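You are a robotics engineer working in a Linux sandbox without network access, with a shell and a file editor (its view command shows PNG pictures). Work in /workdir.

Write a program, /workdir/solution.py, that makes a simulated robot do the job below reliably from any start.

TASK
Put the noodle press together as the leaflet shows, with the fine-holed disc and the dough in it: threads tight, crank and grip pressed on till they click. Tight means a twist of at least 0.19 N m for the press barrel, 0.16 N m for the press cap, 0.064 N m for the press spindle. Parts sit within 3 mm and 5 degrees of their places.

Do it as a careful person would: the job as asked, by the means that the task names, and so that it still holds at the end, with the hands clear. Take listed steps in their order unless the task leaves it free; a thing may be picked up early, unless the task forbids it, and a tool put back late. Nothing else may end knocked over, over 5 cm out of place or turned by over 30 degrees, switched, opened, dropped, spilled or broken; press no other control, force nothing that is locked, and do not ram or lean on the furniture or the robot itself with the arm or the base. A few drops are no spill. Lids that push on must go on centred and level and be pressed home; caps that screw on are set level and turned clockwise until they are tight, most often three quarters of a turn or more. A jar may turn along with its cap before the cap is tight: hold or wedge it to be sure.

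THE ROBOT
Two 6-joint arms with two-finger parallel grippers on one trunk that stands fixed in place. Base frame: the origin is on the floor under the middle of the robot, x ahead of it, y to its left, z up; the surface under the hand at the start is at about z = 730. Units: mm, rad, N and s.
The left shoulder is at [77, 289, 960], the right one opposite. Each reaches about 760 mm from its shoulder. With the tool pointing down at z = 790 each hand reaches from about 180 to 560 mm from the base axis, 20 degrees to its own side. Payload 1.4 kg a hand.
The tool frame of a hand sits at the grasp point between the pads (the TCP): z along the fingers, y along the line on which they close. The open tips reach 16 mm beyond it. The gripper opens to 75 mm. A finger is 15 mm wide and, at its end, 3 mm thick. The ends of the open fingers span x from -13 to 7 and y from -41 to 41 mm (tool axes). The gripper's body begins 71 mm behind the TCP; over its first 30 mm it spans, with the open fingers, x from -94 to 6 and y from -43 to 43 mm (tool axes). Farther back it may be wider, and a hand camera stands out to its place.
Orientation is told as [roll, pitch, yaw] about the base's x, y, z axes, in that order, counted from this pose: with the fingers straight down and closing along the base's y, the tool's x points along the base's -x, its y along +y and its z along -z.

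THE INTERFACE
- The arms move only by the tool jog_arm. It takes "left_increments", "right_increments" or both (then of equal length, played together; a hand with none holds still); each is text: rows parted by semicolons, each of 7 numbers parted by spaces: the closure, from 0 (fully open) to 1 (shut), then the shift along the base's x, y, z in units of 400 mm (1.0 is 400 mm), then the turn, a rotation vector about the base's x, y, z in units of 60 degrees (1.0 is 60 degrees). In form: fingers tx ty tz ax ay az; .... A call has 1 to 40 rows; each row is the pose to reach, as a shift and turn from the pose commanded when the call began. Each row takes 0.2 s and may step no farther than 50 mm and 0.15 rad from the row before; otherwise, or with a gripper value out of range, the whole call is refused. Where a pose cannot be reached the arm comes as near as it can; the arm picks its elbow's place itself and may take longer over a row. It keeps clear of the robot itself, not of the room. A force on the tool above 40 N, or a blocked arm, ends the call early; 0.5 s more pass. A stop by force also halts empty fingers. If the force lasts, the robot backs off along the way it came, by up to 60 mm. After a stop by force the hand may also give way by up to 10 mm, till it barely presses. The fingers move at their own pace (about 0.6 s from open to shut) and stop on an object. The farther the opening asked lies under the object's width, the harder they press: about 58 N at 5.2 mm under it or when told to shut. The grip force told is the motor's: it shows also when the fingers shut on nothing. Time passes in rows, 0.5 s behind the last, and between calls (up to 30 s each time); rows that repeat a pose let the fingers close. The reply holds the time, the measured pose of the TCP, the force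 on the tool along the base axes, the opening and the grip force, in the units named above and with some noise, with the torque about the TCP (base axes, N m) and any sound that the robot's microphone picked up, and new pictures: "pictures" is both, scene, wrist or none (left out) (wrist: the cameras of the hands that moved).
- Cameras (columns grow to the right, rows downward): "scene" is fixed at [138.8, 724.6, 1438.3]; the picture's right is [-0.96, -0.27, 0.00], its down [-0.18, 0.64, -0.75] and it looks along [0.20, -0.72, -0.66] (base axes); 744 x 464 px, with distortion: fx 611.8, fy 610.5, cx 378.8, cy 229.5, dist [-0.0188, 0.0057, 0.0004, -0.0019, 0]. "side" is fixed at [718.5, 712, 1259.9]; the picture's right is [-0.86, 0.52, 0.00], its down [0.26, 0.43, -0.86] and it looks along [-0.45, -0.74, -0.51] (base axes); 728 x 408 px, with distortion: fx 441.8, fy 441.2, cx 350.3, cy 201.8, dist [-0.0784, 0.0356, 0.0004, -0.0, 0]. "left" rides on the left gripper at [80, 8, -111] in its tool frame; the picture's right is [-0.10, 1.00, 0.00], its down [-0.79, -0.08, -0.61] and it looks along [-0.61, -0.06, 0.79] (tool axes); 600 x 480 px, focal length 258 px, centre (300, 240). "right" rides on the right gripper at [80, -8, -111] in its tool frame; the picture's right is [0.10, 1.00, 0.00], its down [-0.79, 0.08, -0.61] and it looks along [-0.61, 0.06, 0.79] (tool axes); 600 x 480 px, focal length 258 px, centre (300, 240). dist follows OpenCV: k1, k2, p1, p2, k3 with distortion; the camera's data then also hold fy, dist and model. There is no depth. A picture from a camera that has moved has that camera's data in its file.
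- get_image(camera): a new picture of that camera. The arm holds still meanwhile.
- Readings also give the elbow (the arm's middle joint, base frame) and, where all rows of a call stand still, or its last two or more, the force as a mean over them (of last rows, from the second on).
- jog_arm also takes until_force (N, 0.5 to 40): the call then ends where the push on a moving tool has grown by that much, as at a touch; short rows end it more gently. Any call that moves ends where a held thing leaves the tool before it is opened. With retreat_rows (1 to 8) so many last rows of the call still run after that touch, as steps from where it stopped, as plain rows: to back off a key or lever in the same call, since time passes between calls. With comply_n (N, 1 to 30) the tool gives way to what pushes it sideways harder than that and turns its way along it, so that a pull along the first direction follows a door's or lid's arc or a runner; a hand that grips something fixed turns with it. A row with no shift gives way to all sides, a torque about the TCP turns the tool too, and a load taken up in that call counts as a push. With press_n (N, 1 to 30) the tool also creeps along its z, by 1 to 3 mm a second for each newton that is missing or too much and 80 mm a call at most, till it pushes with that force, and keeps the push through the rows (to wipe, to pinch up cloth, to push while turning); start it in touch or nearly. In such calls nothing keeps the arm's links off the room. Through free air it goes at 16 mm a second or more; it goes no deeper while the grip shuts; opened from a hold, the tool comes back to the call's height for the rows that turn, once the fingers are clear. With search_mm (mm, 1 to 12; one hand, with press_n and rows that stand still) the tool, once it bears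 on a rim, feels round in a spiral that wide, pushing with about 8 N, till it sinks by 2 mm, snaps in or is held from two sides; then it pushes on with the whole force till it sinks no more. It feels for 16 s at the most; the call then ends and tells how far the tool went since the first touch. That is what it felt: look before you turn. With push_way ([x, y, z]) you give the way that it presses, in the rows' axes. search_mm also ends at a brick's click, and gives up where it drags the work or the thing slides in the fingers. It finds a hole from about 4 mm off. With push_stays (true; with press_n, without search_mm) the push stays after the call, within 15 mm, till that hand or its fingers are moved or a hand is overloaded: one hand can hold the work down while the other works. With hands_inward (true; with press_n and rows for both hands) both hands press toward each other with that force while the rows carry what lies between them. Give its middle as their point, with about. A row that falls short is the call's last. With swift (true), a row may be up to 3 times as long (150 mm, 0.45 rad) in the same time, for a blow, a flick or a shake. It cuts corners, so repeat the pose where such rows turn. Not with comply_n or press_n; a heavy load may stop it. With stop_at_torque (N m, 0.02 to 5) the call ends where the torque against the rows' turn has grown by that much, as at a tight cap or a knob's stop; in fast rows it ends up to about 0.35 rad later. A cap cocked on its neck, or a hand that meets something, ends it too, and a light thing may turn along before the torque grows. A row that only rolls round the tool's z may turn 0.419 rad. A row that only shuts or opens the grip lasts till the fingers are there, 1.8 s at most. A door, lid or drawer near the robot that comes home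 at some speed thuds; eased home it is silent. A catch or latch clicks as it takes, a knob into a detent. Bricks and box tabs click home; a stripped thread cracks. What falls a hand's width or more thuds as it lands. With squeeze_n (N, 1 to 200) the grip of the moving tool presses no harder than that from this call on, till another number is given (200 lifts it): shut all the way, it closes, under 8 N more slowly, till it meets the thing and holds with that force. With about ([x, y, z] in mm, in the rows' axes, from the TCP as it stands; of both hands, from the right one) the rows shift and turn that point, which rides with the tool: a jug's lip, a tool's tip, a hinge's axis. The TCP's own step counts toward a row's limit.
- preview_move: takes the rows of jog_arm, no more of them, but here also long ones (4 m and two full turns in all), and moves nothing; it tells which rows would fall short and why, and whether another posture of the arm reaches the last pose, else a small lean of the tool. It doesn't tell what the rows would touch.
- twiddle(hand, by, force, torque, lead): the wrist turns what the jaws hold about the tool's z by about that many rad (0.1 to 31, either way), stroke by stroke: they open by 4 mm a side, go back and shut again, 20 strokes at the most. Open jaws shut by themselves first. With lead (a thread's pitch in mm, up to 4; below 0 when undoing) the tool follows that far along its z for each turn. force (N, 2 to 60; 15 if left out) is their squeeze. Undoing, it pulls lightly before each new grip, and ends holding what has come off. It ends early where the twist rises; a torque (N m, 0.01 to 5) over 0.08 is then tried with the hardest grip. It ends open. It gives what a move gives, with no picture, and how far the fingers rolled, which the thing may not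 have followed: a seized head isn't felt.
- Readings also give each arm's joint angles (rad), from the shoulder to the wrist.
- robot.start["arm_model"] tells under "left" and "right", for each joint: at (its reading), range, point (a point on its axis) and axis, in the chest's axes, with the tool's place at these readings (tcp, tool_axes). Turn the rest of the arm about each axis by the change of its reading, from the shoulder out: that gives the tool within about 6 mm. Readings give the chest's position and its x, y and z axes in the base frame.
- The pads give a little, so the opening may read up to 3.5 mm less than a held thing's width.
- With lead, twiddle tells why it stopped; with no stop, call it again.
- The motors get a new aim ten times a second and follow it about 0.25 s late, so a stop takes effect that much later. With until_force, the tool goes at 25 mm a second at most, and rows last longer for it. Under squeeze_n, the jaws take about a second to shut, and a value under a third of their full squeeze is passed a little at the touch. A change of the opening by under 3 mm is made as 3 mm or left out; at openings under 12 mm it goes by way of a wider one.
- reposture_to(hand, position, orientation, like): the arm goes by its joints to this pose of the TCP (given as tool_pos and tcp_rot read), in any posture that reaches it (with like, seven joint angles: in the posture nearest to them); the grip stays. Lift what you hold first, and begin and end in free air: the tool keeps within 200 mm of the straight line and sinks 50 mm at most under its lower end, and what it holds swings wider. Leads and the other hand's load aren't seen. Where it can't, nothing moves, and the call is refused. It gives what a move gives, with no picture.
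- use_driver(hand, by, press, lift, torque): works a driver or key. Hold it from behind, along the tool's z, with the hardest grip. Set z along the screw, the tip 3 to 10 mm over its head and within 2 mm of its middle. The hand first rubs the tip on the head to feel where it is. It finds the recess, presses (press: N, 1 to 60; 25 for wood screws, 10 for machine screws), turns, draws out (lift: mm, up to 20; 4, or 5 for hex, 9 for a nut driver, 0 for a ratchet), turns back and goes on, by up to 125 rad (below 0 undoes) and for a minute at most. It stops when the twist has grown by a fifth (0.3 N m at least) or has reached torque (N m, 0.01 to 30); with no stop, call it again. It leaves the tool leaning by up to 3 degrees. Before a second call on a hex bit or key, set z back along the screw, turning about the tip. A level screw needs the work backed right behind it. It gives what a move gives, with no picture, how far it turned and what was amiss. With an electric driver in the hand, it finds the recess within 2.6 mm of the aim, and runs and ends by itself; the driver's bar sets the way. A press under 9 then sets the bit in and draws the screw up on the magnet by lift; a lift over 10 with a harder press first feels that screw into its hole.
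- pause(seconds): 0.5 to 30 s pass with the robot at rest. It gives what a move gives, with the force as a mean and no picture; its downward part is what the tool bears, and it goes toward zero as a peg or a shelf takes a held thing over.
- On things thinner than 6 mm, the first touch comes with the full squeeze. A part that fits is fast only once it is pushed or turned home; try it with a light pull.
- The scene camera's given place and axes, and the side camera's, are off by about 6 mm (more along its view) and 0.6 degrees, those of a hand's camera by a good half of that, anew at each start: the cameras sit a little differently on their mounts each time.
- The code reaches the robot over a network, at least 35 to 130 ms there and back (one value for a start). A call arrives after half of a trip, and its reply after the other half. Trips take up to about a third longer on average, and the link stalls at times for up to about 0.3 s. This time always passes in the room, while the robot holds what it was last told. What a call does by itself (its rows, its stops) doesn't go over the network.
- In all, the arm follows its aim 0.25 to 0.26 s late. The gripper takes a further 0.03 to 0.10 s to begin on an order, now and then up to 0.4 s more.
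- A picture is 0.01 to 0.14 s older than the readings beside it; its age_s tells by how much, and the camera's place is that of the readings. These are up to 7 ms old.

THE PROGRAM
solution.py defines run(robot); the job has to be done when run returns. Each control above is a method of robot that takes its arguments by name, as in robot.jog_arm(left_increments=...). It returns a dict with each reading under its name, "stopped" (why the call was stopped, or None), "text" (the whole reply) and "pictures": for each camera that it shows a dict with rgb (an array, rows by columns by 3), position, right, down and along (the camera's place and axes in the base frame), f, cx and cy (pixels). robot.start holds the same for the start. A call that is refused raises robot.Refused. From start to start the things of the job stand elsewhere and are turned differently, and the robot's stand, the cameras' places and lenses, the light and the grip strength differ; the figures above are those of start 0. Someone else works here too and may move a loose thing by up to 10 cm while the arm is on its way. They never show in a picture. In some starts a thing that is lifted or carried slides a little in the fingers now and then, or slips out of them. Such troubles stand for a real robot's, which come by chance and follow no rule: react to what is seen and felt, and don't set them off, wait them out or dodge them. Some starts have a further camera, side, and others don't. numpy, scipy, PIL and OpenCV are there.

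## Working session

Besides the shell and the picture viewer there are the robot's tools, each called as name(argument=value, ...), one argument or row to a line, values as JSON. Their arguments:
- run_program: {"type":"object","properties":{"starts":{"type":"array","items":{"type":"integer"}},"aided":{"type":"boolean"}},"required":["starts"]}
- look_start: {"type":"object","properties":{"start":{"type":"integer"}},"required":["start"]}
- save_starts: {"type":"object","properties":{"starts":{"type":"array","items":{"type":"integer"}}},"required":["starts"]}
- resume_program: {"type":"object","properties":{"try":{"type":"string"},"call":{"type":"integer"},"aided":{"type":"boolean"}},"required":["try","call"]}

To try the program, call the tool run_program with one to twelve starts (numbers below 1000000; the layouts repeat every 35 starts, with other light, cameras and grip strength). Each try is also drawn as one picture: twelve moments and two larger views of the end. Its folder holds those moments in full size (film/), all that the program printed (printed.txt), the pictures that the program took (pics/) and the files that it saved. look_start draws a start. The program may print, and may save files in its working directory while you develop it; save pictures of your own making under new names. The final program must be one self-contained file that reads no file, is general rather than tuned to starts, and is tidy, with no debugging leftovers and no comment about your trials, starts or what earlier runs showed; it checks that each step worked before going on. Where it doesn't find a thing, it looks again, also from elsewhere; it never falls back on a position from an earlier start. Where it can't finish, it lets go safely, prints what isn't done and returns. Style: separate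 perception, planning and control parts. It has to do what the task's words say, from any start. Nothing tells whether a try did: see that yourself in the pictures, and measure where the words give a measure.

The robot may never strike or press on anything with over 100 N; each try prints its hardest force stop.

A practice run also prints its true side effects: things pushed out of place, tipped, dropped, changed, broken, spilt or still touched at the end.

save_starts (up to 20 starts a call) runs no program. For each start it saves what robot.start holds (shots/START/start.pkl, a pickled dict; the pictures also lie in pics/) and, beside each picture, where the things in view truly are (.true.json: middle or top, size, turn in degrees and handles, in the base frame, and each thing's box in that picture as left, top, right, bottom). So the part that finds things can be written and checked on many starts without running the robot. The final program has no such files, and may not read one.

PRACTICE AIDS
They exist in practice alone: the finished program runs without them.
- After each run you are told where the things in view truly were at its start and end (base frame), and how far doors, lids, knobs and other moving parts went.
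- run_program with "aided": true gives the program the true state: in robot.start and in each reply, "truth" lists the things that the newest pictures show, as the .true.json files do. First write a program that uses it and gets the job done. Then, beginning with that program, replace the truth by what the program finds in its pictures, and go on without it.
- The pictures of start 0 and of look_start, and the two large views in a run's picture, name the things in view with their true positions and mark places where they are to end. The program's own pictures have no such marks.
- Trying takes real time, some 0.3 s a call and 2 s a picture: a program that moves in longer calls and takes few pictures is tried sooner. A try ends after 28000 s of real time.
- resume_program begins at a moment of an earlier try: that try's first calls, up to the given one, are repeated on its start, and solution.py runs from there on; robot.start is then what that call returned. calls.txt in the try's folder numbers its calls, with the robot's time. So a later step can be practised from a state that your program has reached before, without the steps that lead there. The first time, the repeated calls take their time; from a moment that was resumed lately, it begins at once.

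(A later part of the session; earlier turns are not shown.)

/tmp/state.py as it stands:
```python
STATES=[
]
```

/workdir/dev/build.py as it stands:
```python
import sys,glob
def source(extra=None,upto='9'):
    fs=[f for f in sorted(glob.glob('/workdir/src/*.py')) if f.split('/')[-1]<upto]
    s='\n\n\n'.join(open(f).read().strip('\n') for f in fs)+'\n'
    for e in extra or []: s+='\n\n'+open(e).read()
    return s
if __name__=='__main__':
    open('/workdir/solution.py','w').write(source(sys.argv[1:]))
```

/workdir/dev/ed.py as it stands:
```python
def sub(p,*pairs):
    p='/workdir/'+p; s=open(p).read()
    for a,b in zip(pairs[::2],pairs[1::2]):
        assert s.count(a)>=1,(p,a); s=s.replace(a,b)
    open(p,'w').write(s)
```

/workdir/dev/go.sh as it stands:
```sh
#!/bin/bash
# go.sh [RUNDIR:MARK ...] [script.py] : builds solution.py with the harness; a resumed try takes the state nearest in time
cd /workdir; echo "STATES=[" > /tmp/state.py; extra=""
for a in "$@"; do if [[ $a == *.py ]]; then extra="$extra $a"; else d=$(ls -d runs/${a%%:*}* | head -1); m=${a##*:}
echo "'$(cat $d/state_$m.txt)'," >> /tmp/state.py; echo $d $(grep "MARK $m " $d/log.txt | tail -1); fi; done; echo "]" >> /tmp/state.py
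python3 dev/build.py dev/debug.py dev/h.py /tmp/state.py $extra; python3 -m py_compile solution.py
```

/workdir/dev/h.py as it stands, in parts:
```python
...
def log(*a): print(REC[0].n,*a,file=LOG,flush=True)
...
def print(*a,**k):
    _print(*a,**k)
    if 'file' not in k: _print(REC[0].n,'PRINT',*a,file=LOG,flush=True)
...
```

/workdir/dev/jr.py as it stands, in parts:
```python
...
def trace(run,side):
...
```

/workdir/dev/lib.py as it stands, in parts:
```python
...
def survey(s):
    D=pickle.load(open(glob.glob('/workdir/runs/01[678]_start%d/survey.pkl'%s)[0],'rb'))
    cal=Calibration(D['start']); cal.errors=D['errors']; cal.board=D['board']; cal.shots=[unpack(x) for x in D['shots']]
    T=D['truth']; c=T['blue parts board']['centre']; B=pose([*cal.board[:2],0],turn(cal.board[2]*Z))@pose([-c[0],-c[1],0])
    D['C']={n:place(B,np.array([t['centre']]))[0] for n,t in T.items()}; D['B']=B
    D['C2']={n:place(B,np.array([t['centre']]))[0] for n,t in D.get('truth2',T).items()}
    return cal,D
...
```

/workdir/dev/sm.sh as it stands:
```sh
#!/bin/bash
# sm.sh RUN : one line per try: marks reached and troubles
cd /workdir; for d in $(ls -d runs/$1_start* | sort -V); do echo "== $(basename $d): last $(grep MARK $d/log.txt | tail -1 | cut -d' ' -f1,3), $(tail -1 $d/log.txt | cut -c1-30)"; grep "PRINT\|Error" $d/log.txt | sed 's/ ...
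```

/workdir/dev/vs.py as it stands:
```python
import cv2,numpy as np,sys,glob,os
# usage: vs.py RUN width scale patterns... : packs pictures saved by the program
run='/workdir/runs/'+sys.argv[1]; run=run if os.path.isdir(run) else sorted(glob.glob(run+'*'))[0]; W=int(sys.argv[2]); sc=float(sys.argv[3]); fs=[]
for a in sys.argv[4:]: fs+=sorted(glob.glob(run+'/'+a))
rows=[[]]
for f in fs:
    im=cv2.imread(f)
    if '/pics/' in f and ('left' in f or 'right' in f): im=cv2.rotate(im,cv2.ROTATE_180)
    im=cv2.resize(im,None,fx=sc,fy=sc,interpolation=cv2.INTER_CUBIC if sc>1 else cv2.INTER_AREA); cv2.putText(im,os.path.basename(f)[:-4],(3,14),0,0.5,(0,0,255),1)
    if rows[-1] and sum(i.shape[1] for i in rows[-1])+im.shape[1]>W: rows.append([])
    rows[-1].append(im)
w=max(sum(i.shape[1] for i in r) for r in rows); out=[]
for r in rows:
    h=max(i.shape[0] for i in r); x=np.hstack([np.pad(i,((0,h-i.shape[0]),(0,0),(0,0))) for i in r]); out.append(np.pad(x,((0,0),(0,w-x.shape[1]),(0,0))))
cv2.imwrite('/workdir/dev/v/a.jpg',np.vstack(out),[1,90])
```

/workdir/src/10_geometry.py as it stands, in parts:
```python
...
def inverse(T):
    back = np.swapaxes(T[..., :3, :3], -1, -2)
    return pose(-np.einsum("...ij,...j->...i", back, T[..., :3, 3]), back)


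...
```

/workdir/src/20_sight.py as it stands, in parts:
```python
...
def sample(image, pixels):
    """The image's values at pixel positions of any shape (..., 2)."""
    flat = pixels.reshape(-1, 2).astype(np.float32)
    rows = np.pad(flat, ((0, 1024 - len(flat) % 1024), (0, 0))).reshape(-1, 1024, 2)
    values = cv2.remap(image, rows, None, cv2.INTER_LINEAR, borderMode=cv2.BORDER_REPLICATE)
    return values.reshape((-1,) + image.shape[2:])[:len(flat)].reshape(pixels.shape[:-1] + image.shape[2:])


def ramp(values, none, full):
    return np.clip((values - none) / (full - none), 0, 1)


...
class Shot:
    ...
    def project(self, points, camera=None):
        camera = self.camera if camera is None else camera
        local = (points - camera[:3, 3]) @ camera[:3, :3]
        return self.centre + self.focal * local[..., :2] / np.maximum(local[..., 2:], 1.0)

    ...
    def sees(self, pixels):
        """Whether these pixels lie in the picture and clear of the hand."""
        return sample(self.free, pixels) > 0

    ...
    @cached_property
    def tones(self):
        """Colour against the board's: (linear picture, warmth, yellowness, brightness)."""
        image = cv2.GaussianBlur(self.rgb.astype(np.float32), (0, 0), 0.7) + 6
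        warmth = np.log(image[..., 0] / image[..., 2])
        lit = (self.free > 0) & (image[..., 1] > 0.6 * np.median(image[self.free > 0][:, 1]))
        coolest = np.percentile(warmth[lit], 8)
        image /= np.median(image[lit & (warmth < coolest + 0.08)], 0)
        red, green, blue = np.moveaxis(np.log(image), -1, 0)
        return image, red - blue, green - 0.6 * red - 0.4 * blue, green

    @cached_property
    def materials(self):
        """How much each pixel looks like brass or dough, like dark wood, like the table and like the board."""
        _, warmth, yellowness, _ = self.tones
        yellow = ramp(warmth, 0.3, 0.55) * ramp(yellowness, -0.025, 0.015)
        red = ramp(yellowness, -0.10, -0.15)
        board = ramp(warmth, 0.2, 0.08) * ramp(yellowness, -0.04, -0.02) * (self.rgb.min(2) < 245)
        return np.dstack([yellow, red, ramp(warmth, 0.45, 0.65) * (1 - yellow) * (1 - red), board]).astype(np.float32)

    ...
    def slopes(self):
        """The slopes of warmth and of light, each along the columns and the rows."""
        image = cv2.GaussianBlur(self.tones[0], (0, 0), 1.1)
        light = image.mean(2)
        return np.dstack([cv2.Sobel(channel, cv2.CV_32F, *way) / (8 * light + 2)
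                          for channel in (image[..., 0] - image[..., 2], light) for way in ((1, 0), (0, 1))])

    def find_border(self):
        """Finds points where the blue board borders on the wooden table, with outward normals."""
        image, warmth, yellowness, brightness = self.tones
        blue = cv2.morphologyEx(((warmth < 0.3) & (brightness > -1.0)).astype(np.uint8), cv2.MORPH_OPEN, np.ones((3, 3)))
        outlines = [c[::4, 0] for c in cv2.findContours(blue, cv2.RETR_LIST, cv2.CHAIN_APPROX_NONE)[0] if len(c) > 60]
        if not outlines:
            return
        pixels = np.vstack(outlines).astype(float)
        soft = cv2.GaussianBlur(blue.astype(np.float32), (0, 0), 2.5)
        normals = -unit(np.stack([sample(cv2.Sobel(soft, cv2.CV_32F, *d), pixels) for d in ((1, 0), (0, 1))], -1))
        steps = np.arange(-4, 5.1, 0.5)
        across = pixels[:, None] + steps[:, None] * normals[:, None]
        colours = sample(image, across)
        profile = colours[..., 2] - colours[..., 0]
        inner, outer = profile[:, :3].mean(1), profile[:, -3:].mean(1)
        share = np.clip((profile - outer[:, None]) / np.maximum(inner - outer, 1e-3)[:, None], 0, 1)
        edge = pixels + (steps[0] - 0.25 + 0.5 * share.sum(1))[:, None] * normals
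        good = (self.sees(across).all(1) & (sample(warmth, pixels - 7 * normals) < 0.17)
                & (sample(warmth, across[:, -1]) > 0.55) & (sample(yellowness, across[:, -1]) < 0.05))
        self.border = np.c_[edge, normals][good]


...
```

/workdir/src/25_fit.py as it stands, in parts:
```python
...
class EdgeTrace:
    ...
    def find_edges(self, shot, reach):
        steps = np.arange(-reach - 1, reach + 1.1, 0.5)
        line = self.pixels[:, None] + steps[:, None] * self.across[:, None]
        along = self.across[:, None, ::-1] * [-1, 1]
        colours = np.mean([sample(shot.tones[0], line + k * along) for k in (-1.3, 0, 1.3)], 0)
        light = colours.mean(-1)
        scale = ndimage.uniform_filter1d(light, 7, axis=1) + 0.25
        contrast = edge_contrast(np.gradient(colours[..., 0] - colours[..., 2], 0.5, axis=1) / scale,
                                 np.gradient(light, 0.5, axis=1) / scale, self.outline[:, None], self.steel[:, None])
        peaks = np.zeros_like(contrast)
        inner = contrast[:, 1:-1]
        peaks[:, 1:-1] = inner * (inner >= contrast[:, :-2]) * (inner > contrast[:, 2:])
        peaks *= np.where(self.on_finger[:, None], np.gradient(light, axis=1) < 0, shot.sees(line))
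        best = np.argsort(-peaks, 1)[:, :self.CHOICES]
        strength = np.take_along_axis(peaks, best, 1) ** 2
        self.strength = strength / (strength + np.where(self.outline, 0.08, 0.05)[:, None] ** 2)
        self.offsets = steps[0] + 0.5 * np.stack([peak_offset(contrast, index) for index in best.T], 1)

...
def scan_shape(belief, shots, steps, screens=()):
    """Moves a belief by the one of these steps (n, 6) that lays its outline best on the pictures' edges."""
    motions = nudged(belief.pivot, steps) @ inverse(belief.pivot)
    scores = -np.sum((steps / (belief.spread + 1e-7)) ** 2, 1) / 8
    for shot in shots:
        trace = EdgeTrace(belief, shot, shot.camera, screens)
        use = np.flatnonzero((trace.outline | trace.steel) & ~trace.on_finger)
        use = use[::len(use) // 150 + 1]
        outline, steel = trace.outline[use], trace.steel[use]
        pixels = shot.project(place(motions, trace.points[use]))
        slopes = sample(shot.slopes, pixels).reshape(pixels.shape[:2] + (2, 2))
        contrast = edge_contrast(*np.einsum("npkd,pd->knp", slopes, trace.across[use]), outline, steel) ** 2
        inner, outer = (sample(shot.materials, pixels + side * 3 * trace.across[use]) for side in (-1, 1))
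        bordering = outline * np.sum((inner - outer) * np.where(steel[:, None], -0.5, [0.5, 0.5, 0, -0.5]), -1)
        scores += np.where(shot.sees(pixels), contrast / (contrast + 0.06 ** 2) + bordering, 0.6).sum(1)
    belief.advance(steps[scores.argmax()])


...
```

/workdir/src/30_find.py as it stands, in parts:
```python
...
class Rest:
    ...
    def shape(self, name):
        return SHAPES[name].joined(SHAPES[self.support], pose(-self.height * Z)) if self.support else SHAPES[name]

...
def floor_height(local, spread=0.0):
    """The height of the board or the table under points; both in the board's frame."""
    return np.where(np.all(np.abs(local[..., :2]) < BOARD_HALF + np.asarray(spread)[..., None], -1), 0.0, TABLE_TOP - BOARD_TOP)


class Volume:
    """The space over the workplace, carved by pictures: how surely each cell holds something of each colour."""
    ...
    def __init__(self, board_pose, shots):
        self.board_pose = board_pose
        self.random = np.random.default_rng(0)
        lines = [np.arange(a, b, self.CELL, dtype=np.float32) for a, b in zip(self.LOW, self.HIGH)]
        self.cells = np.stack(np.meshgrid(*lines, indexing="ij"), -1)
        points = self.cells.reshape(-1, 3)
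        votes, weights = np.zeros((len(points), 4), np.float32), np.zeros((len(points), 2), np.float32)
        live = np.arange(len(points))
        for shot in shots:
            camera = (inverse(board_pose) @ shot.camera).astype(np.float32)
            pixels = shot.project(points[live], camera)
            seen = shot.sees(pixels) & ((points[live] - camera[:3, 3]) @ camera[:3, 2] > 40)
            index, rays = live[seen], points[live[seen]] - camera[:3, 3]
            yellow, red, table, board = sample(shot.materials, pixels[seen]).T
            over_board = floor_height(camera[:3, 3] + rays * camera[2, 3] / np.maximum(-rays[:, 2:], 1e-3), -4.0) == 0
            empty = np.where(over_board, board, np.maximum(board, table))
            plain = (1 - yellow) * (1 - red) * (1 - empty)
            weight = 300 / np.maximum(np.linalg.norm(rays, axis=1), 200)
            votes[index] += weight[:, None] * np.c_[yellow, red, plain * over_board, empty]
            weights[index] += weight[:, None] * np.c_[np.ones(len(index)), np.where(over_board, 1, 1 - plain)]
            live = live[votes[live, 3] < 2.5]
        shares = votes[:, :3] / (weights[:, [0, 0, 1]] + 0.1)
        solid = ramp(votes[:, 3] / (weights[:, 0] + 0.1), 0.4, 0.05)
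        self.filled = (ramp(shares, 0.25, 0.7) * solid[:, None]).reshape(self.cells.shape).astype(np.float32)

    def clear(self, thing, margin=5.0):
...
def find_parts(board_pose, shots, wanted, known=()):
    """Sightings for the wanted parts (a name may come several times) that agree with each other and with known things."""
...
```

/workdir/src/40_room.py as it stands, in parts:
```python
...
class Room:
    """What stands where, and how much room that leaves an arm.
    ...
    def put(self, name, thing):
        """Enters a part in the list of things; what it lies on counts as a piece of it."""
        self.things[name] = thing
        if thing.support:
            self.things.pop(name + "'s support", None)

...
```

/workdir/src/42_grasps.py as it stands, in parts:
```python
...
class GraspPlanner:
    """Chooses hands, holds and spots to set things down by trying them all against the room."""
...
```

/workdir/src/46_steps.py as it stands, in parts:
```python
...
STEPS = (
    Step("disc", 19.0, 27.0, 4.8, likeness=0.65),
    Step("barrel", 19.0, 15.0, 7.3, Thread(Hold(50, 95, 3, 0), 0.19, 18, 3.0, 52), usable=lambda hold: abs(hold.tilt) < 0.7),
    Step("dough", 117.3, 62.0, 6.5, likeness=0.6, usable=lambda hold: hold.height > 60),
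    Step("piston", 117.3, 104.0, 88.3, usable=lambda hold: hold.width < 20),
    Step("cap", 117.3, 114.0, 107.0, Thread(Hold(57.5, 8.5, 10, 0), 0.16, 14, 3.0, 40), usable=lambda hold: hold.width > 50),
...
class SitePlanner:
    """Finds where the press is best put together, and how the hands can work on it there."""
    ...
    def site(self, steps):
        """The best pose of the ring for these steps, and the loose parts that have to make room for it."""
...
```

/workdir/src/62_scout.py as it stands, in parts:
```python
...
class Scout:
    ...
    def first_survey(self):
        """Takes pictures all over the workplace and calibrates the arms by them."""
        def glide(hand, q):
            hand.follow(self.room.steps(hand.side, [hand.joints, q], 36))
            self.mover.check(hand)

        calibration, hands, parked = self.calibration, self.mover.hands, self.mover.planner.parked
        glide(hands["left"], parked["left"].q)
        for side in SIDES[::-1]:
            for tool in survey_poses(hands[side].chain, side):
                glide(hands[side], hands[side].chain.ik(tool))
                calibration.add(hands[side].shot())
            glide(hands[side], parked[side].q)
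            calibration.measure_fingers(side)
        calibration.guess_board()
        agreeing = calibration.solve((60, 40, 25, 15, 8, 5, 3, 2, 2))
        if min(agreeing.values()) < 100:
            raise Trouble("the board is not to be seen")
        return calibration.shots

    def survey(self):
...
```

```bash
cd /workdir; cat dev/lib.py | head -60; cat dev/debug.py; cat dev/ed.py; ls runs/016_start0 | head; ls dev; du -sh runs; df -h /workdir | tail -1
```

```text
import sys,glob,pickle,os,json,time
sys.path.insert(0,'/workdir/dev')
for _f in sorted(glob.glob('/workdir/src/*.py')): exec(compile(open(_f).read(),_f,'exec'),globals())
np.set_printoptions(precision=2,suppress=True,linewidth=200)
exec(open('/workdir/dev/debug.py').read())
def rundir(n): return '/workdir/runs/'+n if os.path.isdir('/workdir/runs/'+n) else sorted(glob.glob('/workdir/runs/%s*'%n))[0]
def grid(ims,w=4,name='a'):
    ims=ims+[ims[0]*0]*(-len(ims)%w); cv2.imwrite('/workdir/dev/v/%s.jpg'%name,np.vstack([np.hstack(ims[i:i+w]) for i in range(0,len(ims),w)]),[1,90])
class FakeRobot:
    Refused=Exception
def offline(run,mark):
    import base64,zlib
    st=pickle.loads(zlib.decompress(base64.b64decode(open(rundir(run)+'/state_%s.txt'%mark).read())))
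    cal=Calibration(st['start']); cal.errors=st['errors']; cal.board=st['board']; room=Room(cal)
    for n,P in st['P'].items(): room.things[n]=Thing(SHAPES[n.split('#')[0]],P)
    gp=GraspPlanner(room); room.postures=dict(gp.parked); return cal,room,gp
def survey(s):
    D=pickle.load(open(glob.glob('/workdir/runs/01[678]_start%d/survey.pkl'%s)[0],'rb'))
    cal=Calibration(D['start']); cal.errors=D['errors']; cal.board=D['board']; cal.shots=[unpack(x) for x in D['shots']]
    T=D['truth']; c=T['blue parts board']['centre']; B=pose([*cal.board[:2],0],turn(cal.board[2]*Z))@pose([-c[0],-c[1],0])
    D['C']={n:place(B,np.array([t['centre']]))[0] for n,t in T.items()}; D['B']=B
    D['C2']={n:place(B,np.array([t['centre']]))[0] for n,t in D.get('truth2',T).items()}
    return cal,D
def found(s):
    out=[]
    for n,P,k,t,sc in pickle.load(open('/workdir/dev/found/%d.pkl'%s,'rb')): r=LOOKS[n][1][k]; out.append(Sighting(r.shape(n),P,n,r,t,sc))
    return out
def job_at(run,mark):
    import base64
    return loads(base64.b64decode(open(rundir(run)+'/state_%s.txt'%mark).read()))[1]
import pickle,time,os,base64,zlib
np.set_printoptions(precision=2,suppress=True,linewidth=200)
class Rec:
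    """logs calls; texts go to texts.txt"""
    def __init__(s,robot):
        s.r=robot; s.start=robot.start; s.Refused=robot.Refused; s.n=0; s.log=[]; s.truth={}; s.f=open('texts.txt','w'); s.keep('start',{},s.start); s.pic=0
    def keep(s,name,kw,r):
        d={k:v for k,v in r.items() if k!='pictures'}; d['call']=name; d['kw']=kw; s.log.append(d)
        for t in r.get('truth') or []: s.truth[t['name']]=t
        s.f.write('--- %d %s %s\n%s\n'%(s.n,name,{k:(v if 'incr' not in k else '%d rows, last %s'%(v.count(';')+1,v.split(';')[-1])) for k,v in kw.items()},r.get('text'))); s.f.flush()
    def __getattr__(s,name):
        def call(**kw):
            s.n+=1
            t0=time.time(); r=getattr(s.r,name)(**kw); s.f.write('wall %.1f\n'%(time.time()-t0)); s.keep(name,kw,r); return r
        return call
    def save(s): pickle.dump(s.log,open('log.pkl','wb'))
def crop(s,P,half=45,size=400,rot=True):
    c=s.project(np.array([P],float))[0]; h=half*s.focal/max(30,(np.array(P)-s.camera[:3,3])@s.camera[:3,2]); k=size/2/h
    M=np.array([[k,0,size/2-k*c[0]],[0,k,size/2-k*c[1]]])
    if rot: M=np.array([[-1,0,size],[0,-1,size]])@np.vstack([M,[0,0,1]])
    return cv2.warpAffine(s.rgb[:,:,::-1].copy(),M,(size,size),flags=cv2.INTER_CUBIC),M
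def overlay(s,bs,cam=None,screens=(),size=400,half=None):
    cam=s.camera if cam is None else cam
    C=np.vstack([place(b.pose,b.shape.corners[b.shape.corners[:,0]<(70 if len(bs)>1 else 999)]) for b in bs]); P=(C.min(0)+C.max(0))/2
    im,M=crop(s,P,half or np.linalg.norm(C-P,axis=1).max()*1.1+8,size)
    for b in bs:
        t=EdgeTrace(b,s,cam,list(screens)+[(o.shape,o.pose) for o in bs if o is not b])
        for p,o in zip(t.pixels@M[:,:2].T+M[:,2],t.outline):
            cv2.circle(im,(int(p[0]*16),int(p[1]*16)),14,(0,255,0) if o else (255,0,255),-1,cv2.LINE_AA,4)
    return im
def pack(s):
    d={k:v for k,v in s.__dict__.items() if k not in('tones','slopes','free','frame','materials','own_masks')}; d['rgb']=cv2.imencode('.png',s.rgb)[1]; return d
def unpack(d):
    s=Shot.__new__(Shot); s.own_masks=None; s.__dict__.update(d); s.rgb=cv2.imdecode(d['rgb'],1); s.mask_hand(inverse(s.tool)@s.camera); return s
import io
def _named():
    d={('cls',k):v for k,v in globals().items() if isinstance(v,type) and v.__module__==Shape.__module__}
    d.update({('shape',k):v for k,v in SHAPES.items()}); d.update({('table',k,i):s.table for k,v in SHAPES.items() for i,s in enumerate(v.solids) if hasattr(s,'table')})
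    d.update({('step',s.name):s for s in STEPS}); d.update({('rest',k,i):r for k,v in LOOKS.items() for i,r in enumerate(v[1])}); return d
def dumps(o):
    ids={id(v):k for k,v in _named().items()}; f=io.BytesIO()
    class P(pickle.Pickler):
        def persistent_id(s,x): return repr(ids[id(x)]) if id(x) in ids else 'robot' if isinstance(x,Rec) else 'none' if isinstance(x,type) and issubclass(x,Exception) else None
    P(f).dump(o); return zlib.compress(f.getvalue(),1)
def loads(b):
    d={repr(k):v for k,v in _named().items()}
    class U(pickle.Unpickler):
        def persistent_load(s,k): return globals().get('REC',[None])[0] if k=='robot' else d.get(k)
    return U(io.BytesIO(zlib.decompress(b))).load()
def sub(p,*pairs):
    p='/workdir/'+p; s=open(p).read()
    for a,b in zip(pairs[::2],pairs[1::2]):
        assert s.count(a)>=1,(p,a); s=s.replace(a,b)
    open(p,'w').write(s)
calls.txt
film
film.png
pics
printed.txt
solution.py
survey.pkl
texts.txt
an1.py
an2.py
an3.py
an4.pkl
an4.py
an5.py
an6.pkl
an6.py
an7.py
build.py
cat.sh
collect1.py
collect2.py
cov.py
d1.py
d10.py
d11.py
d12.py
d2.py
d3.py
d4.py
d5.py
d6.py
d7.py
d8.py
d9.py
debug.py
e1.py
ed.py
exp.py
fing.py
found
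fr.py
go.sh
h.py
im.py
jr.py
jumps.py
kin.py
kp.py
lay.py
lg.sh
lib.py
m1.py
m2.py
m3.py
m4.py
mkstate.py
mont.py
p1.py
r1.py
r2.py
r3.py
r4.py
r5.py
r6.py
r7.py
s006.pkl
sm.sh
t1.py
t2.py
t3.py
t4.py
t5.py
t6.py
t7.py
th.py
v
vs.py
w.py
x1.py
x10.py
x2.py
x3.py
x4.py
x5.py
x6.py
x7.py
x8.py
x9.py
xl.py
3.9G	runs
/dev/vda        252G  5.7G   76G   7% /
```

```bash
cd /workdir/dev; cat > mem.py <<'E'
import resource
def rss(): return resource.getrusage(resource.RUSAGE_SELF).ru_maxrss//1024
from lib import *
print('import',rss())
cal,D=survey(4); print('shots',rss())
for s in cal.shots: s.materials
print('materials',rss())
t=time.time(); v=Volume(cal.board_pose,cal.shots); print('volume',rss(),time.time()-t)
del v
t=time.time(); f=find_parts(cal.board_pose,cal.shots,['ring','disc','disc','disc','barrel','dough','piston','cap','spindle','crank','grip']); print('find',rss(),time.time()-t)
room=Room(cal)
for k,x in enumerate(f): room.put(x.name+('' if x.name not in room.things else str(k)),x)
gp=GraspPlanner(room); room.postures=dict(gp.parked); sp=SitePlanner(room,gp)
t=time.time(); r=sp.site(STEPS[1:]); print('site',rss(),time.time()-t)
E
OMP_NUM_THREADS=1 python3 mem.py; dmesg 2>/dev/null | tail -5; cat /sys/fs/cgroup/memory.events 2>/dev/null
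```

```text
import 131
shots 141
materials 414
volume 696 2.94648814201355
find 712 10.881533145904541
site 712 22.185316801071167
```

```bash
cd /workdir/dev; grep -n "tones" ../src/* | cut -c1-170; cat > e2.py <<'E'
from ed import sub
sub('src/20_sight.py','''    def tones(self):
        """Colour against the board's: (linear picture, warmth, yellowness, brightness)."""
''','''    def colours(self):
        """The picture's colours, measured by the board's."""
''','''        image /= np.median(image[lit & (warmth < coolest + 0.08)], 0)
        red, green, blue = np.moveaxis(np.log(image), -1, 0)
        return image, red - blue, green - 0.6 * red - 0.4 * blue, green

    @cached_property
    def materials(self):''','''        return image / np.median(image[lit & (warmth < coolest + 0.08)], 0)

    def tones(self):
        """Warmth, yellowness and brightness."""
        red, green, blue = np.moveaxis(np.log(self.colours), -1, 0)
        return red - blue, green - 0.6 * red - 0.4 * blue, green

    def materials(self):''','_, warmth, yellowness, _ = self.tones','warmth, yellowness, _ = self.tones()',
'self.tones[0]','self.colours','image, warmth, yellowness, brightness = self.tones','warmth, yellowness, brightness = self.tones()','colours = sample(image, across)','colours = sample(self.colours, across)')
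sub('src/25_fit.py','shot.tones[0]','shot.colours','''        inner, outer = (sample(shot.materials, pixels + side * 3 * trace.across[use]) for side in (-1, 1))''','''        inner, outer = sample(shot.materials(), np.array([pixels + side * 3 * trace.across[use] for side in (-1, 1)]))''')
sub('src/32_tell.py','shot.tones[0]','shot.colours')
sub('src/30_find.py','''        points = self.cells.reshape(-1, 3)
        votes, weights = np.zeros((len(points), 4), np.float32), np.zeros((len(points), 2), np.float32)
        live = np.arange(len(points))
        for shot in shots:
            camera = (inverse(board_pose) @ shot.camera).astype(np.float32)
            pixels = shot.project(points[live], camera)
            seen = shot.sees(pixels) & ((points[live] - camera[:3, 3]) @ camera[:3, 2] > 40)
            index, rays = live[seen], points[live[seen]] - camera[:3, 3]
            yellow, red, table, board = sample(shot.materials, pixels[seen]).T
            over_board = floor_height(camera[:3, 3] + rays * camera[2, 3] / np.maximum(-rays[:, 2:], 1e-3), -4.0) == 0
            empty = np.where(over_board, board, np.maximum(board, table))
            plain = (1 - yellow) * (1 - red) * (1 - empty)
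            weight = 300 / np.maximum(np.linalg.norm(rays, axis=1), 200)
            votes[index] += weight[:, None] * np.c_[yellow, red, plain * over_board, empty]
            weights[index] += weight[:, None] * np.c_[np.ones(len(index)), np.where(over_board, 1, 1 - plain)]
            live = live[votes[live, 3] < 2.5]
        shares = votes[:, :3] / (weights[:, [0, 0, 1]] + 0.1)
        solid = ramp(votes[:, 3] / (weights[:, 0] + 0.1), 0.4, 0.05)
        self.filled = (ramp(shares, 0.25, 0.7) * solid[:, None]).reshape(self.cells.shape).astype(np.float32)
''','''        slices = self.cells.reshape(len(self.cells), -1, 3)
        tallies = np.zeros(slices.shape[:2] + (6,), np.float32)
        for shot in shots:
            materials = shot.materials()
            for points, tally in zip(slices, tallies):
                self._vote(shot, materials, points, tally)
        self.filled = np.array([ramp(tally[:, :3] / (tally[:, [4, 4, 5]] + 0.1), 0.25, 0.7) * ramp(tally[:, 3:4] / (tally[:, 4:5] + 0.1), 0.4, 0.05)
                                for tally in tallies], np.float32).reshape(self.cells.shape)

    def _vote(self, shot, materials, points, tally):
        """Adds what a shot shows at points to their tally: yellow, red, plain, empty, all votes, and those that could be plain."""
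        camera = (inverse(self.board_pose) @ shot.camera).astype(np.float32)
        live = np.flatnonzero((tally[:, 3] < 2.5) & ((points - camera[:3, 3]) @ camera[:3, 2] > 40))
        pixels = shot.project(points[live], camera)
        seen = shot.sees(pixels)
        rays = points[live[seen]] - camera[:3, 3]
        yellow, red, table, board = sample(materials, pixels[seen]).T
        over_board = floor_height(camera[:3, 3] + rays * camera[2, 3] / np.maximum(-rays[:, 2:], 1e-3), -4.0) == 0
        empty = np.where(over_board, board, np.maximum(board, table))
        plain = (1 - yellow) * (1 - red) * (1 - empty)
        weight = 300 / np.maximum(np.linalg.norm(rays, axis=1), 200)
        tally[live[seen]] += weight[:, None] * np.c_[yellow, red, plain * over_board, empty, np.ones(len(rays)), np.where(over_board, 1, 1 - plain)]
''')
sub('src/62_scout.py','''        return calibration.shots
''','''        shots, calibration.shots = calibration.shots, []
        return shots
''')
sub('dev/debug.py',"'tones','slopes'","'tones','colours','slopes'")
sub('dev/mem.py','s.materials','s.colours')
E
python3 e2.py; OMP_NUM_THREADS=1 python3 mem.py
```

```text
../src/20_sight.py:115:    def tones(self):
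../src/20_sight.py:128:        _, warmth, yellowness, _ = self.tones
../src/20_sight.py:137:        image = cv2.GaussianBlur(self.tones[0], (0, 0), 1.1)
../src/20_sight.py:144:        image, warmth, yellowness, brightness = self.tones
../src/25_fit.py:59:        colours = np.mean([sample(shot.tones[0], line + k * along) for k in (-1.3, 0, 1.3)], 0)
../src/32_tell.py:9:    light = np.log(sample(shot.tones[0][..., 1], shot.project(place(disc, face))))
import 130
shots 141
materials 215
volume 324 2.940303087234497
find 419 11.14096474647522
site 419 23.189428329467773
```

```bash
cd /workdir; dev/go.sh
```

```text
(no output)
```

run_program(
  starts=[0,1,4,15,19,22],
  aided=true,
)

```text
start 0: the program ran to its end; ended at 1227 s after 632 calls; force stops 0; side effects: none; picture: runs/033_start0/film.png
truly, at the start (base frame, mm): fine-holed disc middle [279.0, 185.0, 753.0], turned -90.0 degrees; dough roll middle [495.0, 226.0, 783.0], turned -161.0 degrees; press piston middle [384.0, 268.0, 754.0], turned 86.0 degrees; press barrel middle [290.0, 0.0, 767.0], turned 54.0 degrees; press cap middle [209.0, -92.0, 757.0], turned 25.0 degrees; press spindle middle [459.0, -360.0, 801.0], turned -90.0 degrees; press crank middle [349.0, -365.0, 764.0], turned -90.0 degrees; wooden crank grip middle [472.0, -31.0, 753.0], turned 129.0 degrees; star disc middle [279.0, 100.0, 753.0], turned -90.0 degrees; blue parts board middle [369.0, -70.0, 753.0], turned -90.0 degrees; press ring middle [409.0, -40.0, 751.0], turned -90.0 degrees; ribbon disc middle [279.0, 270.0, 753.0], turned -90.0 degrees; noodle press leaflet middle [701.0, 155.0, 863.0], turned -88.0 degrees
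truly, at the end (base frame, mm): fine-holed disc middle [302.0, -201.0, 747.0], turned -154.0 degrees; dough roll middle [305.0, -201.0, 789.0], turned 119.0 degrees; press piston middle [304.0, -201.0, 842.0], turned 25.0 degrees; press barrel middle [303.0, -201.0, 804.0], turned -149.0 degrees; press cap middle [303.0, -201.0, 864.0], turned 147.0 degrees; press spindle middle [303.0, -201.0, 916.0], turned -54.0 degrees; press crank middle [283.0, -216.0, 978.0], turned -144.0 degrees; wooden crank grip middle [261.0, -232.0, 990.0], turned -149.0 degrees; ribbon disc middle [279.0, 270.0, 753.0], turned -90.0 degrees; press ring middle [326.0, -157.0, 751.0], turned -118.0 degrees; star disc middle [279.0, 100.0, 753.0], turned -90.0 degrees; blue parts board middle [369.0, -70.0, 753.0], turned -90.0 degrees
The noodle press is put together.

start 1: the program ran to its end; ended at 1694 s after 897 calls; force stops 0; side effects: none; picture: runs/033_start1/film.png
truly, at the start (base frame, mm): fine-holed disc middle [279.0, 235.0, 753.0], turned -90.0 degrees; dough roll middle [197.0, 95.0, 783.0], turned -145.0 degrees; press piston middle [399.0, 243.0, 754.0], turned -41.0 degrees; press barrel middle [515.0, -24.0, 767.0], turned 135.0 degrees; press cap middle [284.0, -328.0, 757.0], turned 1.0 degrees; press spindle middle [459.0, -310.0, 801.0], turned -90.0 degrees; press crank middle [349.0, -315.0, 764.0], turned -90.0 degrees; wooden crank grip middle [302.0, -206.0, 753.0], turned 166.0 degrees; star disc middle [279.0, 150.0, 753.0], turned -90.0 degrees; press ring middle [409.0, 10.0, 751.0], turned -90.0 degrees; blue parts board middle [369.0, -20.0, 753.0], turned -90.0 degrees; ribbon disc middle [279.0, 320.0, 753.0],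 turned -90.0 degrees; noodle press leaflet middle [707.0, 141.0, 863.0], turned -80.0 degrees
truly, at the end (base frame, mm): fine-holed disc middle [241.0, -129.0, 747.0], turned -61.0 degrees; dough roll middle [241.0, -128.0, 789.0], turned -144.0 degrees; press piston middle [241.0, -129.0, 842.0], turned -111.0 degrees; press barrel middle [241.0, -129.0, 804.0], turned -172.0 degrees; press cap middle [241.0, -129.0, 864.0], turned -144.0 degrees; press spindle middle [241.0, -129.0, 916.0], turned -65.0 degrees; press crank middle [219.0, -141.0, 978.0], turned -153.0 degrees; wooden crank grip middle [195.0, -153.0, 990.0], turned 176.0 degrees; press ring middle [258.0, -82.0, 751.0], turned -110.0 degrees; blue parts board middle [369.0, -20.0, 753.0], turned -90.0 degrees
Trouble with the cap: the right hand was stopped (stopped in row 7 (right hand): the held thing left the tool; the commanded pose is now the measured one).
Trouble with the grip: the left hand was stopped (out of reach).
Trouble with the grip: the left hand was stopped (out of reach).
Trouble with the grip: the left hand was stopped (out of reach).

start 4: the program ran to its end; ended at 1353 s after 716 calls; force stops 0; side effects: pr crank is still touched; picture: runs/033_start4/film.png
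truly, at the start (base frame, mm): fine-holed disc middle [329.0, 185.0, 753.0], turned -90.0 degrees; dough roll middle [419.0, 231.0, 783.0], turned -126.0 degrees; press piston middle [592.0, 169.0, 754.0], turned -70.0 degrees; press barrel middle [264.0, -178.0, 767.0], turned 66.0 degrees; press cap middle [273.0, -16.0, 757.0], turned -48.0 degrees; press spindle middle [509.0, -360.0, 801.0], turned -90.0 degrees; press crank middle [399.0, -365.0, 764.0], turned -90.0 degrees; wooden crank grip middle [354.0, -446.0, 753.0], turned -133.0 degrees; star disc middle [329.0, 100.0, 753.0], turned -90.0 degrees; ribbon disc middle [329.0, 270.0, 753.0], turned -90.0 degrees; blue parts board middle [419.0, -70.0, 753.0], turned -90.0 degrees; press ring middle [459.0, -40.0, 751.0], turned -90.0 degrees
truly, at the end (base frame, mm): fine-holed disc middle [354.0, -185.0, 747.0], turned -137.0 degrees; dough roll middle [355.0, -185.0, 789.0], turned -162.0 degrees; press piston middle [355.0, -185.0, 842.0], turned -162.0 degrees; press barrel middle [355.0, -185.0, 804.0], turned -20.0 degrees; press cap middle [355.0, -185.0, 864.0], turned 109.0 degrees; press spindle middle [355.0, -185.0, 916.0], turned -59.0 degrees; press crank middle [350.0, -201.0, 1007.0], turned -149.0 degrees; wooden crank grip middle [354.0, -446.0, 753.0], turned -133.0 degrees; press ring middle [367.0, -136.0, 751.0], turned -104.0 degrees; ribbon disc middle [329.0, 270.0, 753.0], turned -90.0 degrees; blue parts board middle [419.0, -70.0, 753.0], turned -90.0 degrees; star disc middle [329.0, 100.0, 753.0], turned -90.0 degrees
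Trouble with the barrel: the left hand was stopped (out of reach).
Trouble with the piston: there is no free way for the right hand.
While freeing the hands: the left hand was stopped (the piston slipped out).
Trouble with the piston: the left hand was stopped (the piston slipped out).
Trouble with the crank: the right hand was stopped (out of reach).

start 15: the program ran to its end; ended at 1252 s after 638 calls; force stops 0; side effects: none; picture: runs/033_start15/film.png
truly, at the start (base frame, mm): fine-holed disc middle [329.0, 135.0, 753.0], turned -90.0 degrees; dough roll middle [532.0, -13.0, 783.0], turned 140.0 degrees; press piston middle [464.0, 267.0, 754.0], turned -90.0 degrees; press barrel middle [374.0, -500.0, 767.0], turned 136.0 degrees; press cap middle [302.0, -70.0, 757.0], turned 145.0 degrees; press spindle middle [509.0, -410.0, 801.0], turned -90.0 degrees; press crank middle [399.0, -415.0, 764.0], turned -90.0 degrees; wooden crank grip middle [270.0, 10.0, 753.0], turned -51.0 degrees; star disc middle [329.0, 50.0, 753.0], turned -90.0 degrees; blue parts board middle [419.0, -120.0, 753.0], turned -90.0 degrees; press ring middle [459.0, -90.0, 751.0], turned -90.0 degrees; ribbon disc middle [329.0, 220.0, 753.0], turned -90.0 degrees
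truly, at the end (base frame, mm): fine-holed disc middle [309.0, -203.0, 747.0], turned -152.0 degrees; dough roll middle [307.0, -205.0, 789.0], turned 116.0 degrees; press piston middle [309.0, -204.0, 842.0], turned -133.0 degrees; press barrel middle [308.0, -204.0, 804.0], turned 151.0 degrees; press cap middle [308.0, -204.0, 864.0], turned -48.0 degrees; press spindle middle [308.0, -204.0, 916.0], turned -46.0 degrees; press crank middle [291.0, -222.0, 978.0], turned -134.0 degrees; wooden crank grip middle [272.0, -241.0, 990.0], turned -153.0 degrees; ribbon disc middle [329.0, 220.0, 753.0], turned -90.0 degrees; press ring middle [334.0, -161.0, 751.0], turned -121.0 degrees; blue parts board middle [419.0, -120.0, 753.0], turned -90.0 degrees; star disc middle [329.0, 50.0, 753.0], turned -90.0 degrees
The noodle press is put together.

start 19: the program ran to its end; ended at 1252 s after 643 calls; force stops 0; side effects: pr ring is still touched; pr cap is still touched; picture: runs/033_start19/film.png
truly, at the start (base frame, mm): fine-holed disc middle [329.0, 235.0, 753.0], turned -90.0 degrees; dough roll middle [380.0, -69.0, 783.0], turned -10.0 degrees; press piston middle [484.0, 313.0, 754.0], turned -61.0 degrees; press barrel middle [495.0, -220.0, 767.0], turned 74.0 degrees; press cap middle [366.0, 2.0, 757.0], turned -89.0 degrees; press spindle middle [509.0, -310.0, 801.0], turned -90.0 degrees; press crank middle [399.0, -315.0, 764.0], turned -90.0 degrees; wooden crank grip middle [562.0, -389.0, 753.0], turned -106.0 degrees; star disc middle [329.0, 150.0, 753.0], turned -90.0 degrees; ribbon disc middle [329.0, 320.0, 753.0], turned -90.0 degrees; press ring middle [459.0, 10.0, 751.0], turned -90.0 degrees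; blue parts board middle [419.0, -20.0, 753.0], turned -90.0 degrees
truly, at the end (base frame, mm): fine-holed disc middle [295.0, -182.0, 748.0], turned -112.0 degrees; dough roll middle [293.0, -183.0, 790.0], turned -22.0 degrees; press piston middle [293.0, -182.0, 843.0], turned -93.0 degrees; press barrel middle [294.0, -183.0, 805.0], turned 36.0 degrees; press cap middle [292.0, -182.0, 865.0], turned 69.0 degrees; press spindle middle [509.0, -310.0, 801.0], turned -90.0 degrees; press crank middle [399.0, -315.0, 764.0], turned -90.0 degrees; wooden crank grip middle [562.0, -389.0, 753.0], turned -106.0 degrees; press ring middle [287.0, -133.0, 752.0], turned -80.0 degrees; blue parts board middle [419.0, -20.0, 753.0], turned -90.0 degrees; star disc middle [329.0, 150.0, 753.0], turned -90.0 degrees; ribbon disc middle [329.0, 320.0, 753.0], turned -90.0 degrees; yellow grating drum middle [484.0, 116.0, 429.0], turned 91.0 degrees
Trouble with the barrel: the barrel or the press is not to be seen.
Trouble with the barrel: the barrel or the press is not to be seen.
Trouble with the piston: there is no free way for the right hand.
Trouble with the cap: the right hand was stopped (stopped in row 10 (right hand): the held thing left the tool; the commanded pose is now the measured one).

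start 22: the program ran to its end; ended at 1451 s after 726 calls; force stops 0; side effects: none; picture: runs/033_start22/film.png
truly, at the start (base frame, mm): fine-holed disc middle [379.0, 235.0, 753.0], turned -90.0 degrees; dough roll middle [620.0, 172.0, 783.0], turned 95.0 degrees; press piston middle [308.0, 95.0, 754.0], turned 73.0 degrees; press barrel middle [597.0, 87.0, 767.0], turned 128.0 degrees; press cap middle [556.0, -175.0, 757.0], turned -125.0 degrees; press spindle middle [559.0, -310.0, 801.0], turned -90.0 degrees; press crank middle [449.0, -315.0, 764.0], turned -90.0 degrees; wooden crank grip middle [452.0, -198.0, 753.0], turned -33.0 degrees; star disc middle [379.0, 150.0, 753.0], turned -90.0 degrees; blue parts board middle [469.0, -20.0, 753.0], turned -90.0 degrees; press ring middle [509.0, 10.0, 751.0], turned -90.0 degrees; ribbon disc middle [379.0, 320.0, 753.0], turned -90.0 degrees; dish brush middle [-100.0, -698.0, 930.0], turned 180.0 degrees
truly, at the end (base frame, mm): fine-holed disc middle [334.0, -193.0, 747.0], turned -111.0 degrees; dough roll middle [333.0, -191.0, 789.0], turned 30.0 degrees; press piston middle [334.0, -194.0, 842.0], turned 54.0 degrees; press barrel middle [334.0, -193.0, 804.0], turned 52.0 degrees; press cap middle [334.0, -193.0, 864.0], turned 70.0 degrees; press spindle middle [334.0, -193.0, 916.0], turned -62.0 degrees; press crank middle [450.0, -308.0, 764.0], turned -92.0 degrees; wooden crank grip middle [452.0, -198.0, 753.0], turned -33.0 degrees; press ring middle [349.0, -145.0, 751.0], turned -107.0 degrees; blue parts board middle [469.0, -20.0, 753.0], turned -90.0 degrees; ribbon disc middle [379.0, 320.0, 753.0], turned -90.0 degrees; star disc middle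 [379.0, 150.0, 753.0], turned -90.0 degrees; stock pot middle [804.0, -550.0, 826.0], turned -78.0 degrees
Trouble with the barrel: the barrel is not where it was.
Trouble with the piston: the right hand was stopped (the piston slipped out).
Trouble with the crank: the crank does not go in.
Trouble with the crank: the right hand was stopped (the crank slipped out).
```

```bash
cd /workdir; dev/sm.sh 033
```

```text
== 033_start0: last 610 tighten, 632 END wall 1718
632 The noodle press is put together.
== 033_start1: last 875 tighten, 897 END wall 2211
469 cap: the right hand was stopped (the held thing left the tool; the commanded pose is now the measured one).
726 grip: the left hand was stopped (out of reach).
785 grip: the left hand was stopped (out of reach).
897 grip: the left hand was stopped (out of reach).
== 033_start4: last 707 crank, 716 END wall 1684
94 barrel: the left hand was stopped (out of reach).
350 piston: there is no free way for the right hand.
355 While freeing the hands: the left hand was stopped (the piston slipped out).
408 piston: the left hand was stopped (the piston slipped out).
716 crank: the right hand was stopped (out of reach).
== 033_start15: last 616 tighten, 638 END wall 1708
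638 The noodle press is put together.
== 033_start19: last 562 cap_on, 643 END wall 1513
123 barrel: the barrel or the press is not to be seen.
193 barrel: the barrel or the press is not to be seen.
450 piston: there is no free way for the right hand.
643 cap: the right hand was stopped (the held thing left the tool; the commanded pose is now the measured one).
== 033_start22: last 658 crank_in, 726 END wall 1833
104 barrel: the barrel is not where it was.
302 piston: the right hand was stopped (the piston slipped out).
669 crank: the crank does not go in.
726 crank: the right hand was stopped (the crank slipped out).
```

View /workdir/runs/033_start0/film.png

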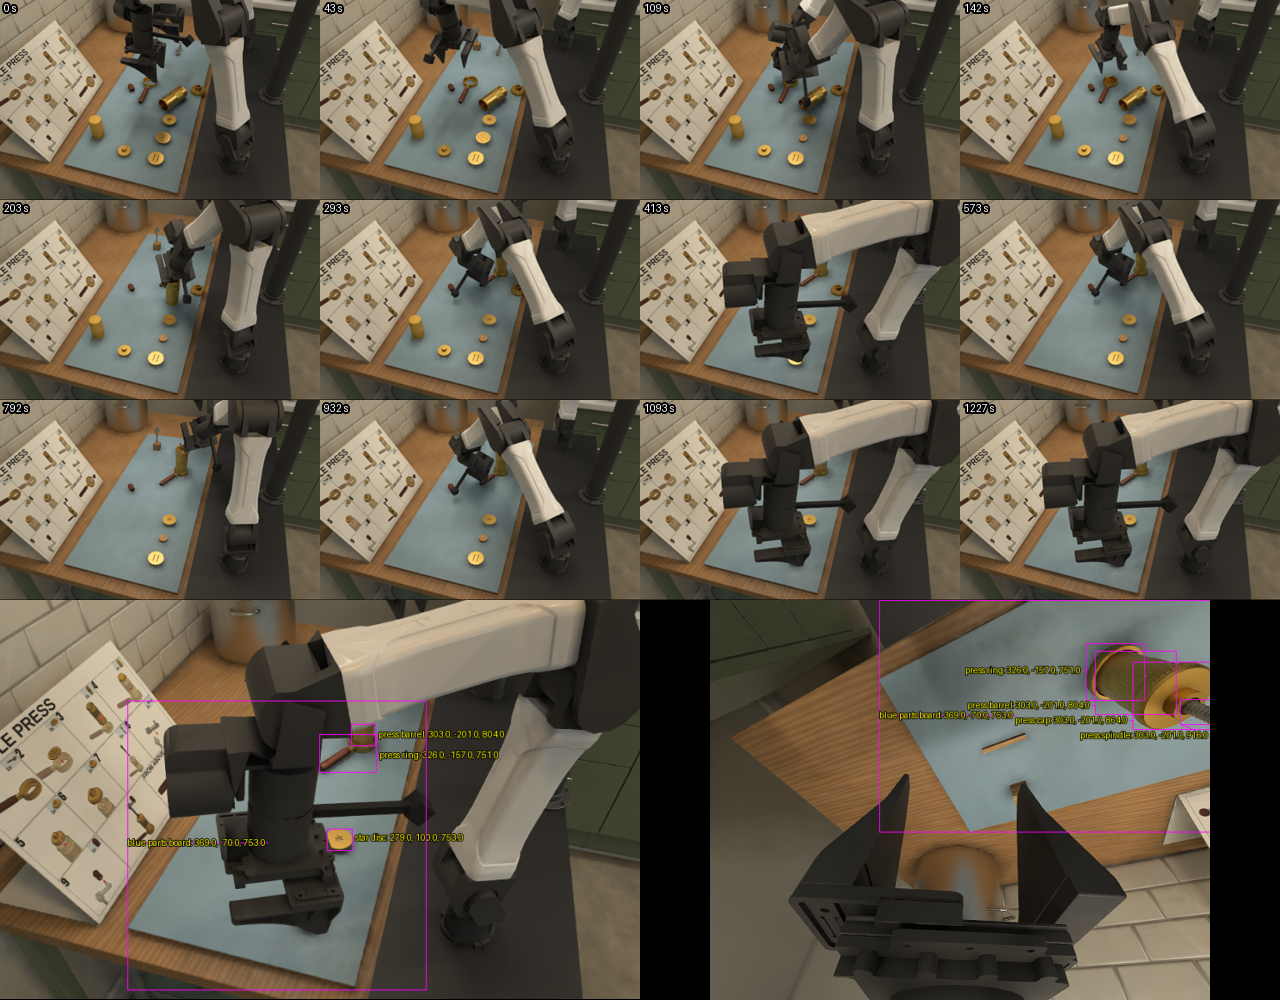

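```bash
cd /workdir; cat dev/lg.sh dev/th.py dev/cat.sh; cp solution.py dev/sol_033.py; W=260 dev/lg.sh 033_start1 440 470 | tail -20; grep -n -A12 "^--- 469 " runs/033_start1/texts.txt | cut -c1-250
```

```text
#!/bin/bash
# lg.sh RUN from to [all] : log lines between call numbers
d=/workdir/runs/$1; [ -d $d ] || d=$(ls -d /workdir/runs/$1* | head -1)
awk -v a=${2:-0} -v b=${3:-99999} '($1+0>=a && $1+0<=b) || $1!~/^[0-9]+$/' $d/log.txt | grep -v "push -0" | { if [ -z "$4" ]; then grep -v "   fit "; else cat; fi; } | sed -E 's/  +/ /g; s/\[ /[/g; s/, /,/g; s/the commanded pose is now the measured one//; s/ \[\]//' | cut -c1-${W:-190}
import pickle,sys
# th.py RUN name [from to]: truth history of a thing (changes only)
L=pickle.load(open('/workdir/runs/%s/log.pkl'%sys.argv[1],'rb')); last=None
a,b=(int(x) for x in sys.argv[3:5]) if len(sys.argv)>3 else (0,9999)
for n,d in enumerate(L):
    for t in d.get('truth') or []:
        if sys.argv[2] in t['name'] and a<=n<=b:
            k=(t['centre'],t['yaw'],t['tilt'])
            if k!=last: print(n,k,t['foot_top_z']); last=k
#!/bin/bash
# cat.sh "RUN glob glob" "RUN glob" ... : stacks pictures of several runs into dev/v/a.jpg
cd /workdir; set -f; k=0; for a in "$@"; do set -- $a; r=$1; shift; python3 dev/vs.py $r ${WD:-1600} ${SC:-1} "$@"; cp dev/v/a.jpg /tmp/c$k.jpg; k=$((k+1)); done
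python3 -c "
import cv2,numpy as np
L=[cv2.imread('/tmp/c%d.jpg'%i) for i in range($k)]; w=max(x.shape[1] for x in L)
cv2.imwrite('dev/v/a.jpg',np.vstack([np.pad(x,((0,0),(0,w-x.shape[1]),(0,0))) for x in L]),[1,90])"
442 press [250. -122.3 745.9] 109.1 cap [241,-127,867] y168 t0 [852,882]; ring [256,-79,751] y-108 t0 [742,761]
445 swing -1.3 right pos [251.6 -122.3 875.2] F [1.5 1.9 0.3] T [0.02 -0.02 0.09] w 57.6 gf 10.8
448 press [250.3 -122.6 745.8] 108.4 cap [241,-127,866] y94 t0 [851,881]; ring [256,-79,751] y-108 t0 [742,761]
451 swing -1.3 right pos [252.8 -124.1 874.9] F [2.3 2.7 0.4] T [-0.03 0.1 0.06] w 57.6 gf 9.9
454 press [250.9 -122. 745.9] 107.8 cap [241,-127,865] y19 t0 [850,880]; ring [256,-79,751] y-108 t0 [742,761]
457 swing -1.3 right pos [252.4 -123.3 874.3] F [2.2 0.1 1.5] T [0.05 0.05 0.05] w 56.9 gf 15.5
460 press [251. -121.8 746. ] 107.2 cap [241,-127,865] y-55 t0 [850,880]; ring [256,-79,751] y-108 t0 [742,761]
463 swing -1.3 right pos [253. -123.6 874. ] F [4.8 2.4 -0.1] T [-0.08 0.15 0.22] w 57.6 gf 16.1
466 press [251.1 -122.4 745.4] 107.0 cap [241,-127,864] y-128 t0 [849,879]; ring [256,-79,751] y-108 t0 [742,761]
469 swing -1.3 right pos [264.5 -136.1 872.2] F [1.3 -0.3 0.5] T [-0.05 0.11 0.15] w 50.4 gf 14.4 ['stopped in row 7 (right hand): the held thing left the tool; ']
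469 PRINT Trouble with the cap: the right hand was stopped (stopped in row 7 (right hand): the held thing left the tool; ).
8094:--- 469 jog_arm {'right_increments': '9 rows, last 1.000000 -0.012579 -0.015514 -0.007185 -0.025534 -0.015499 -1.227840', 'pictures': 'none', 'swift': True, 'stop_at_torque': 0.184}
8095-t: 874.6
8096-left_tool_pos: [280.0, -20.4, 759.0]
8097-left_tcp_rot: [0.04, -0.745, -1.934]
8098-left_ft_force: [-0.2, 0.3, 0.0]
8099-left_wrist_torque: [-0.05, 0.08, -0.1]
8100-left_grip_width: 18.0
8101-left_gripper_force: 51.1
8102-left_joint angles: [0.787, 0.574, 0.0, 2.168, -0.007, 0.927, -0.993]
8103-left_elbow: [175.0, 183.9, 1182.1]
8104-right_tool_pos: [255.2, -142.9, 869.5]
8105-right_tcp_rot: [-0.012, -0.094, -0.864]
8106-right_ft_force: [1.3, -0.3, 0.5]
```

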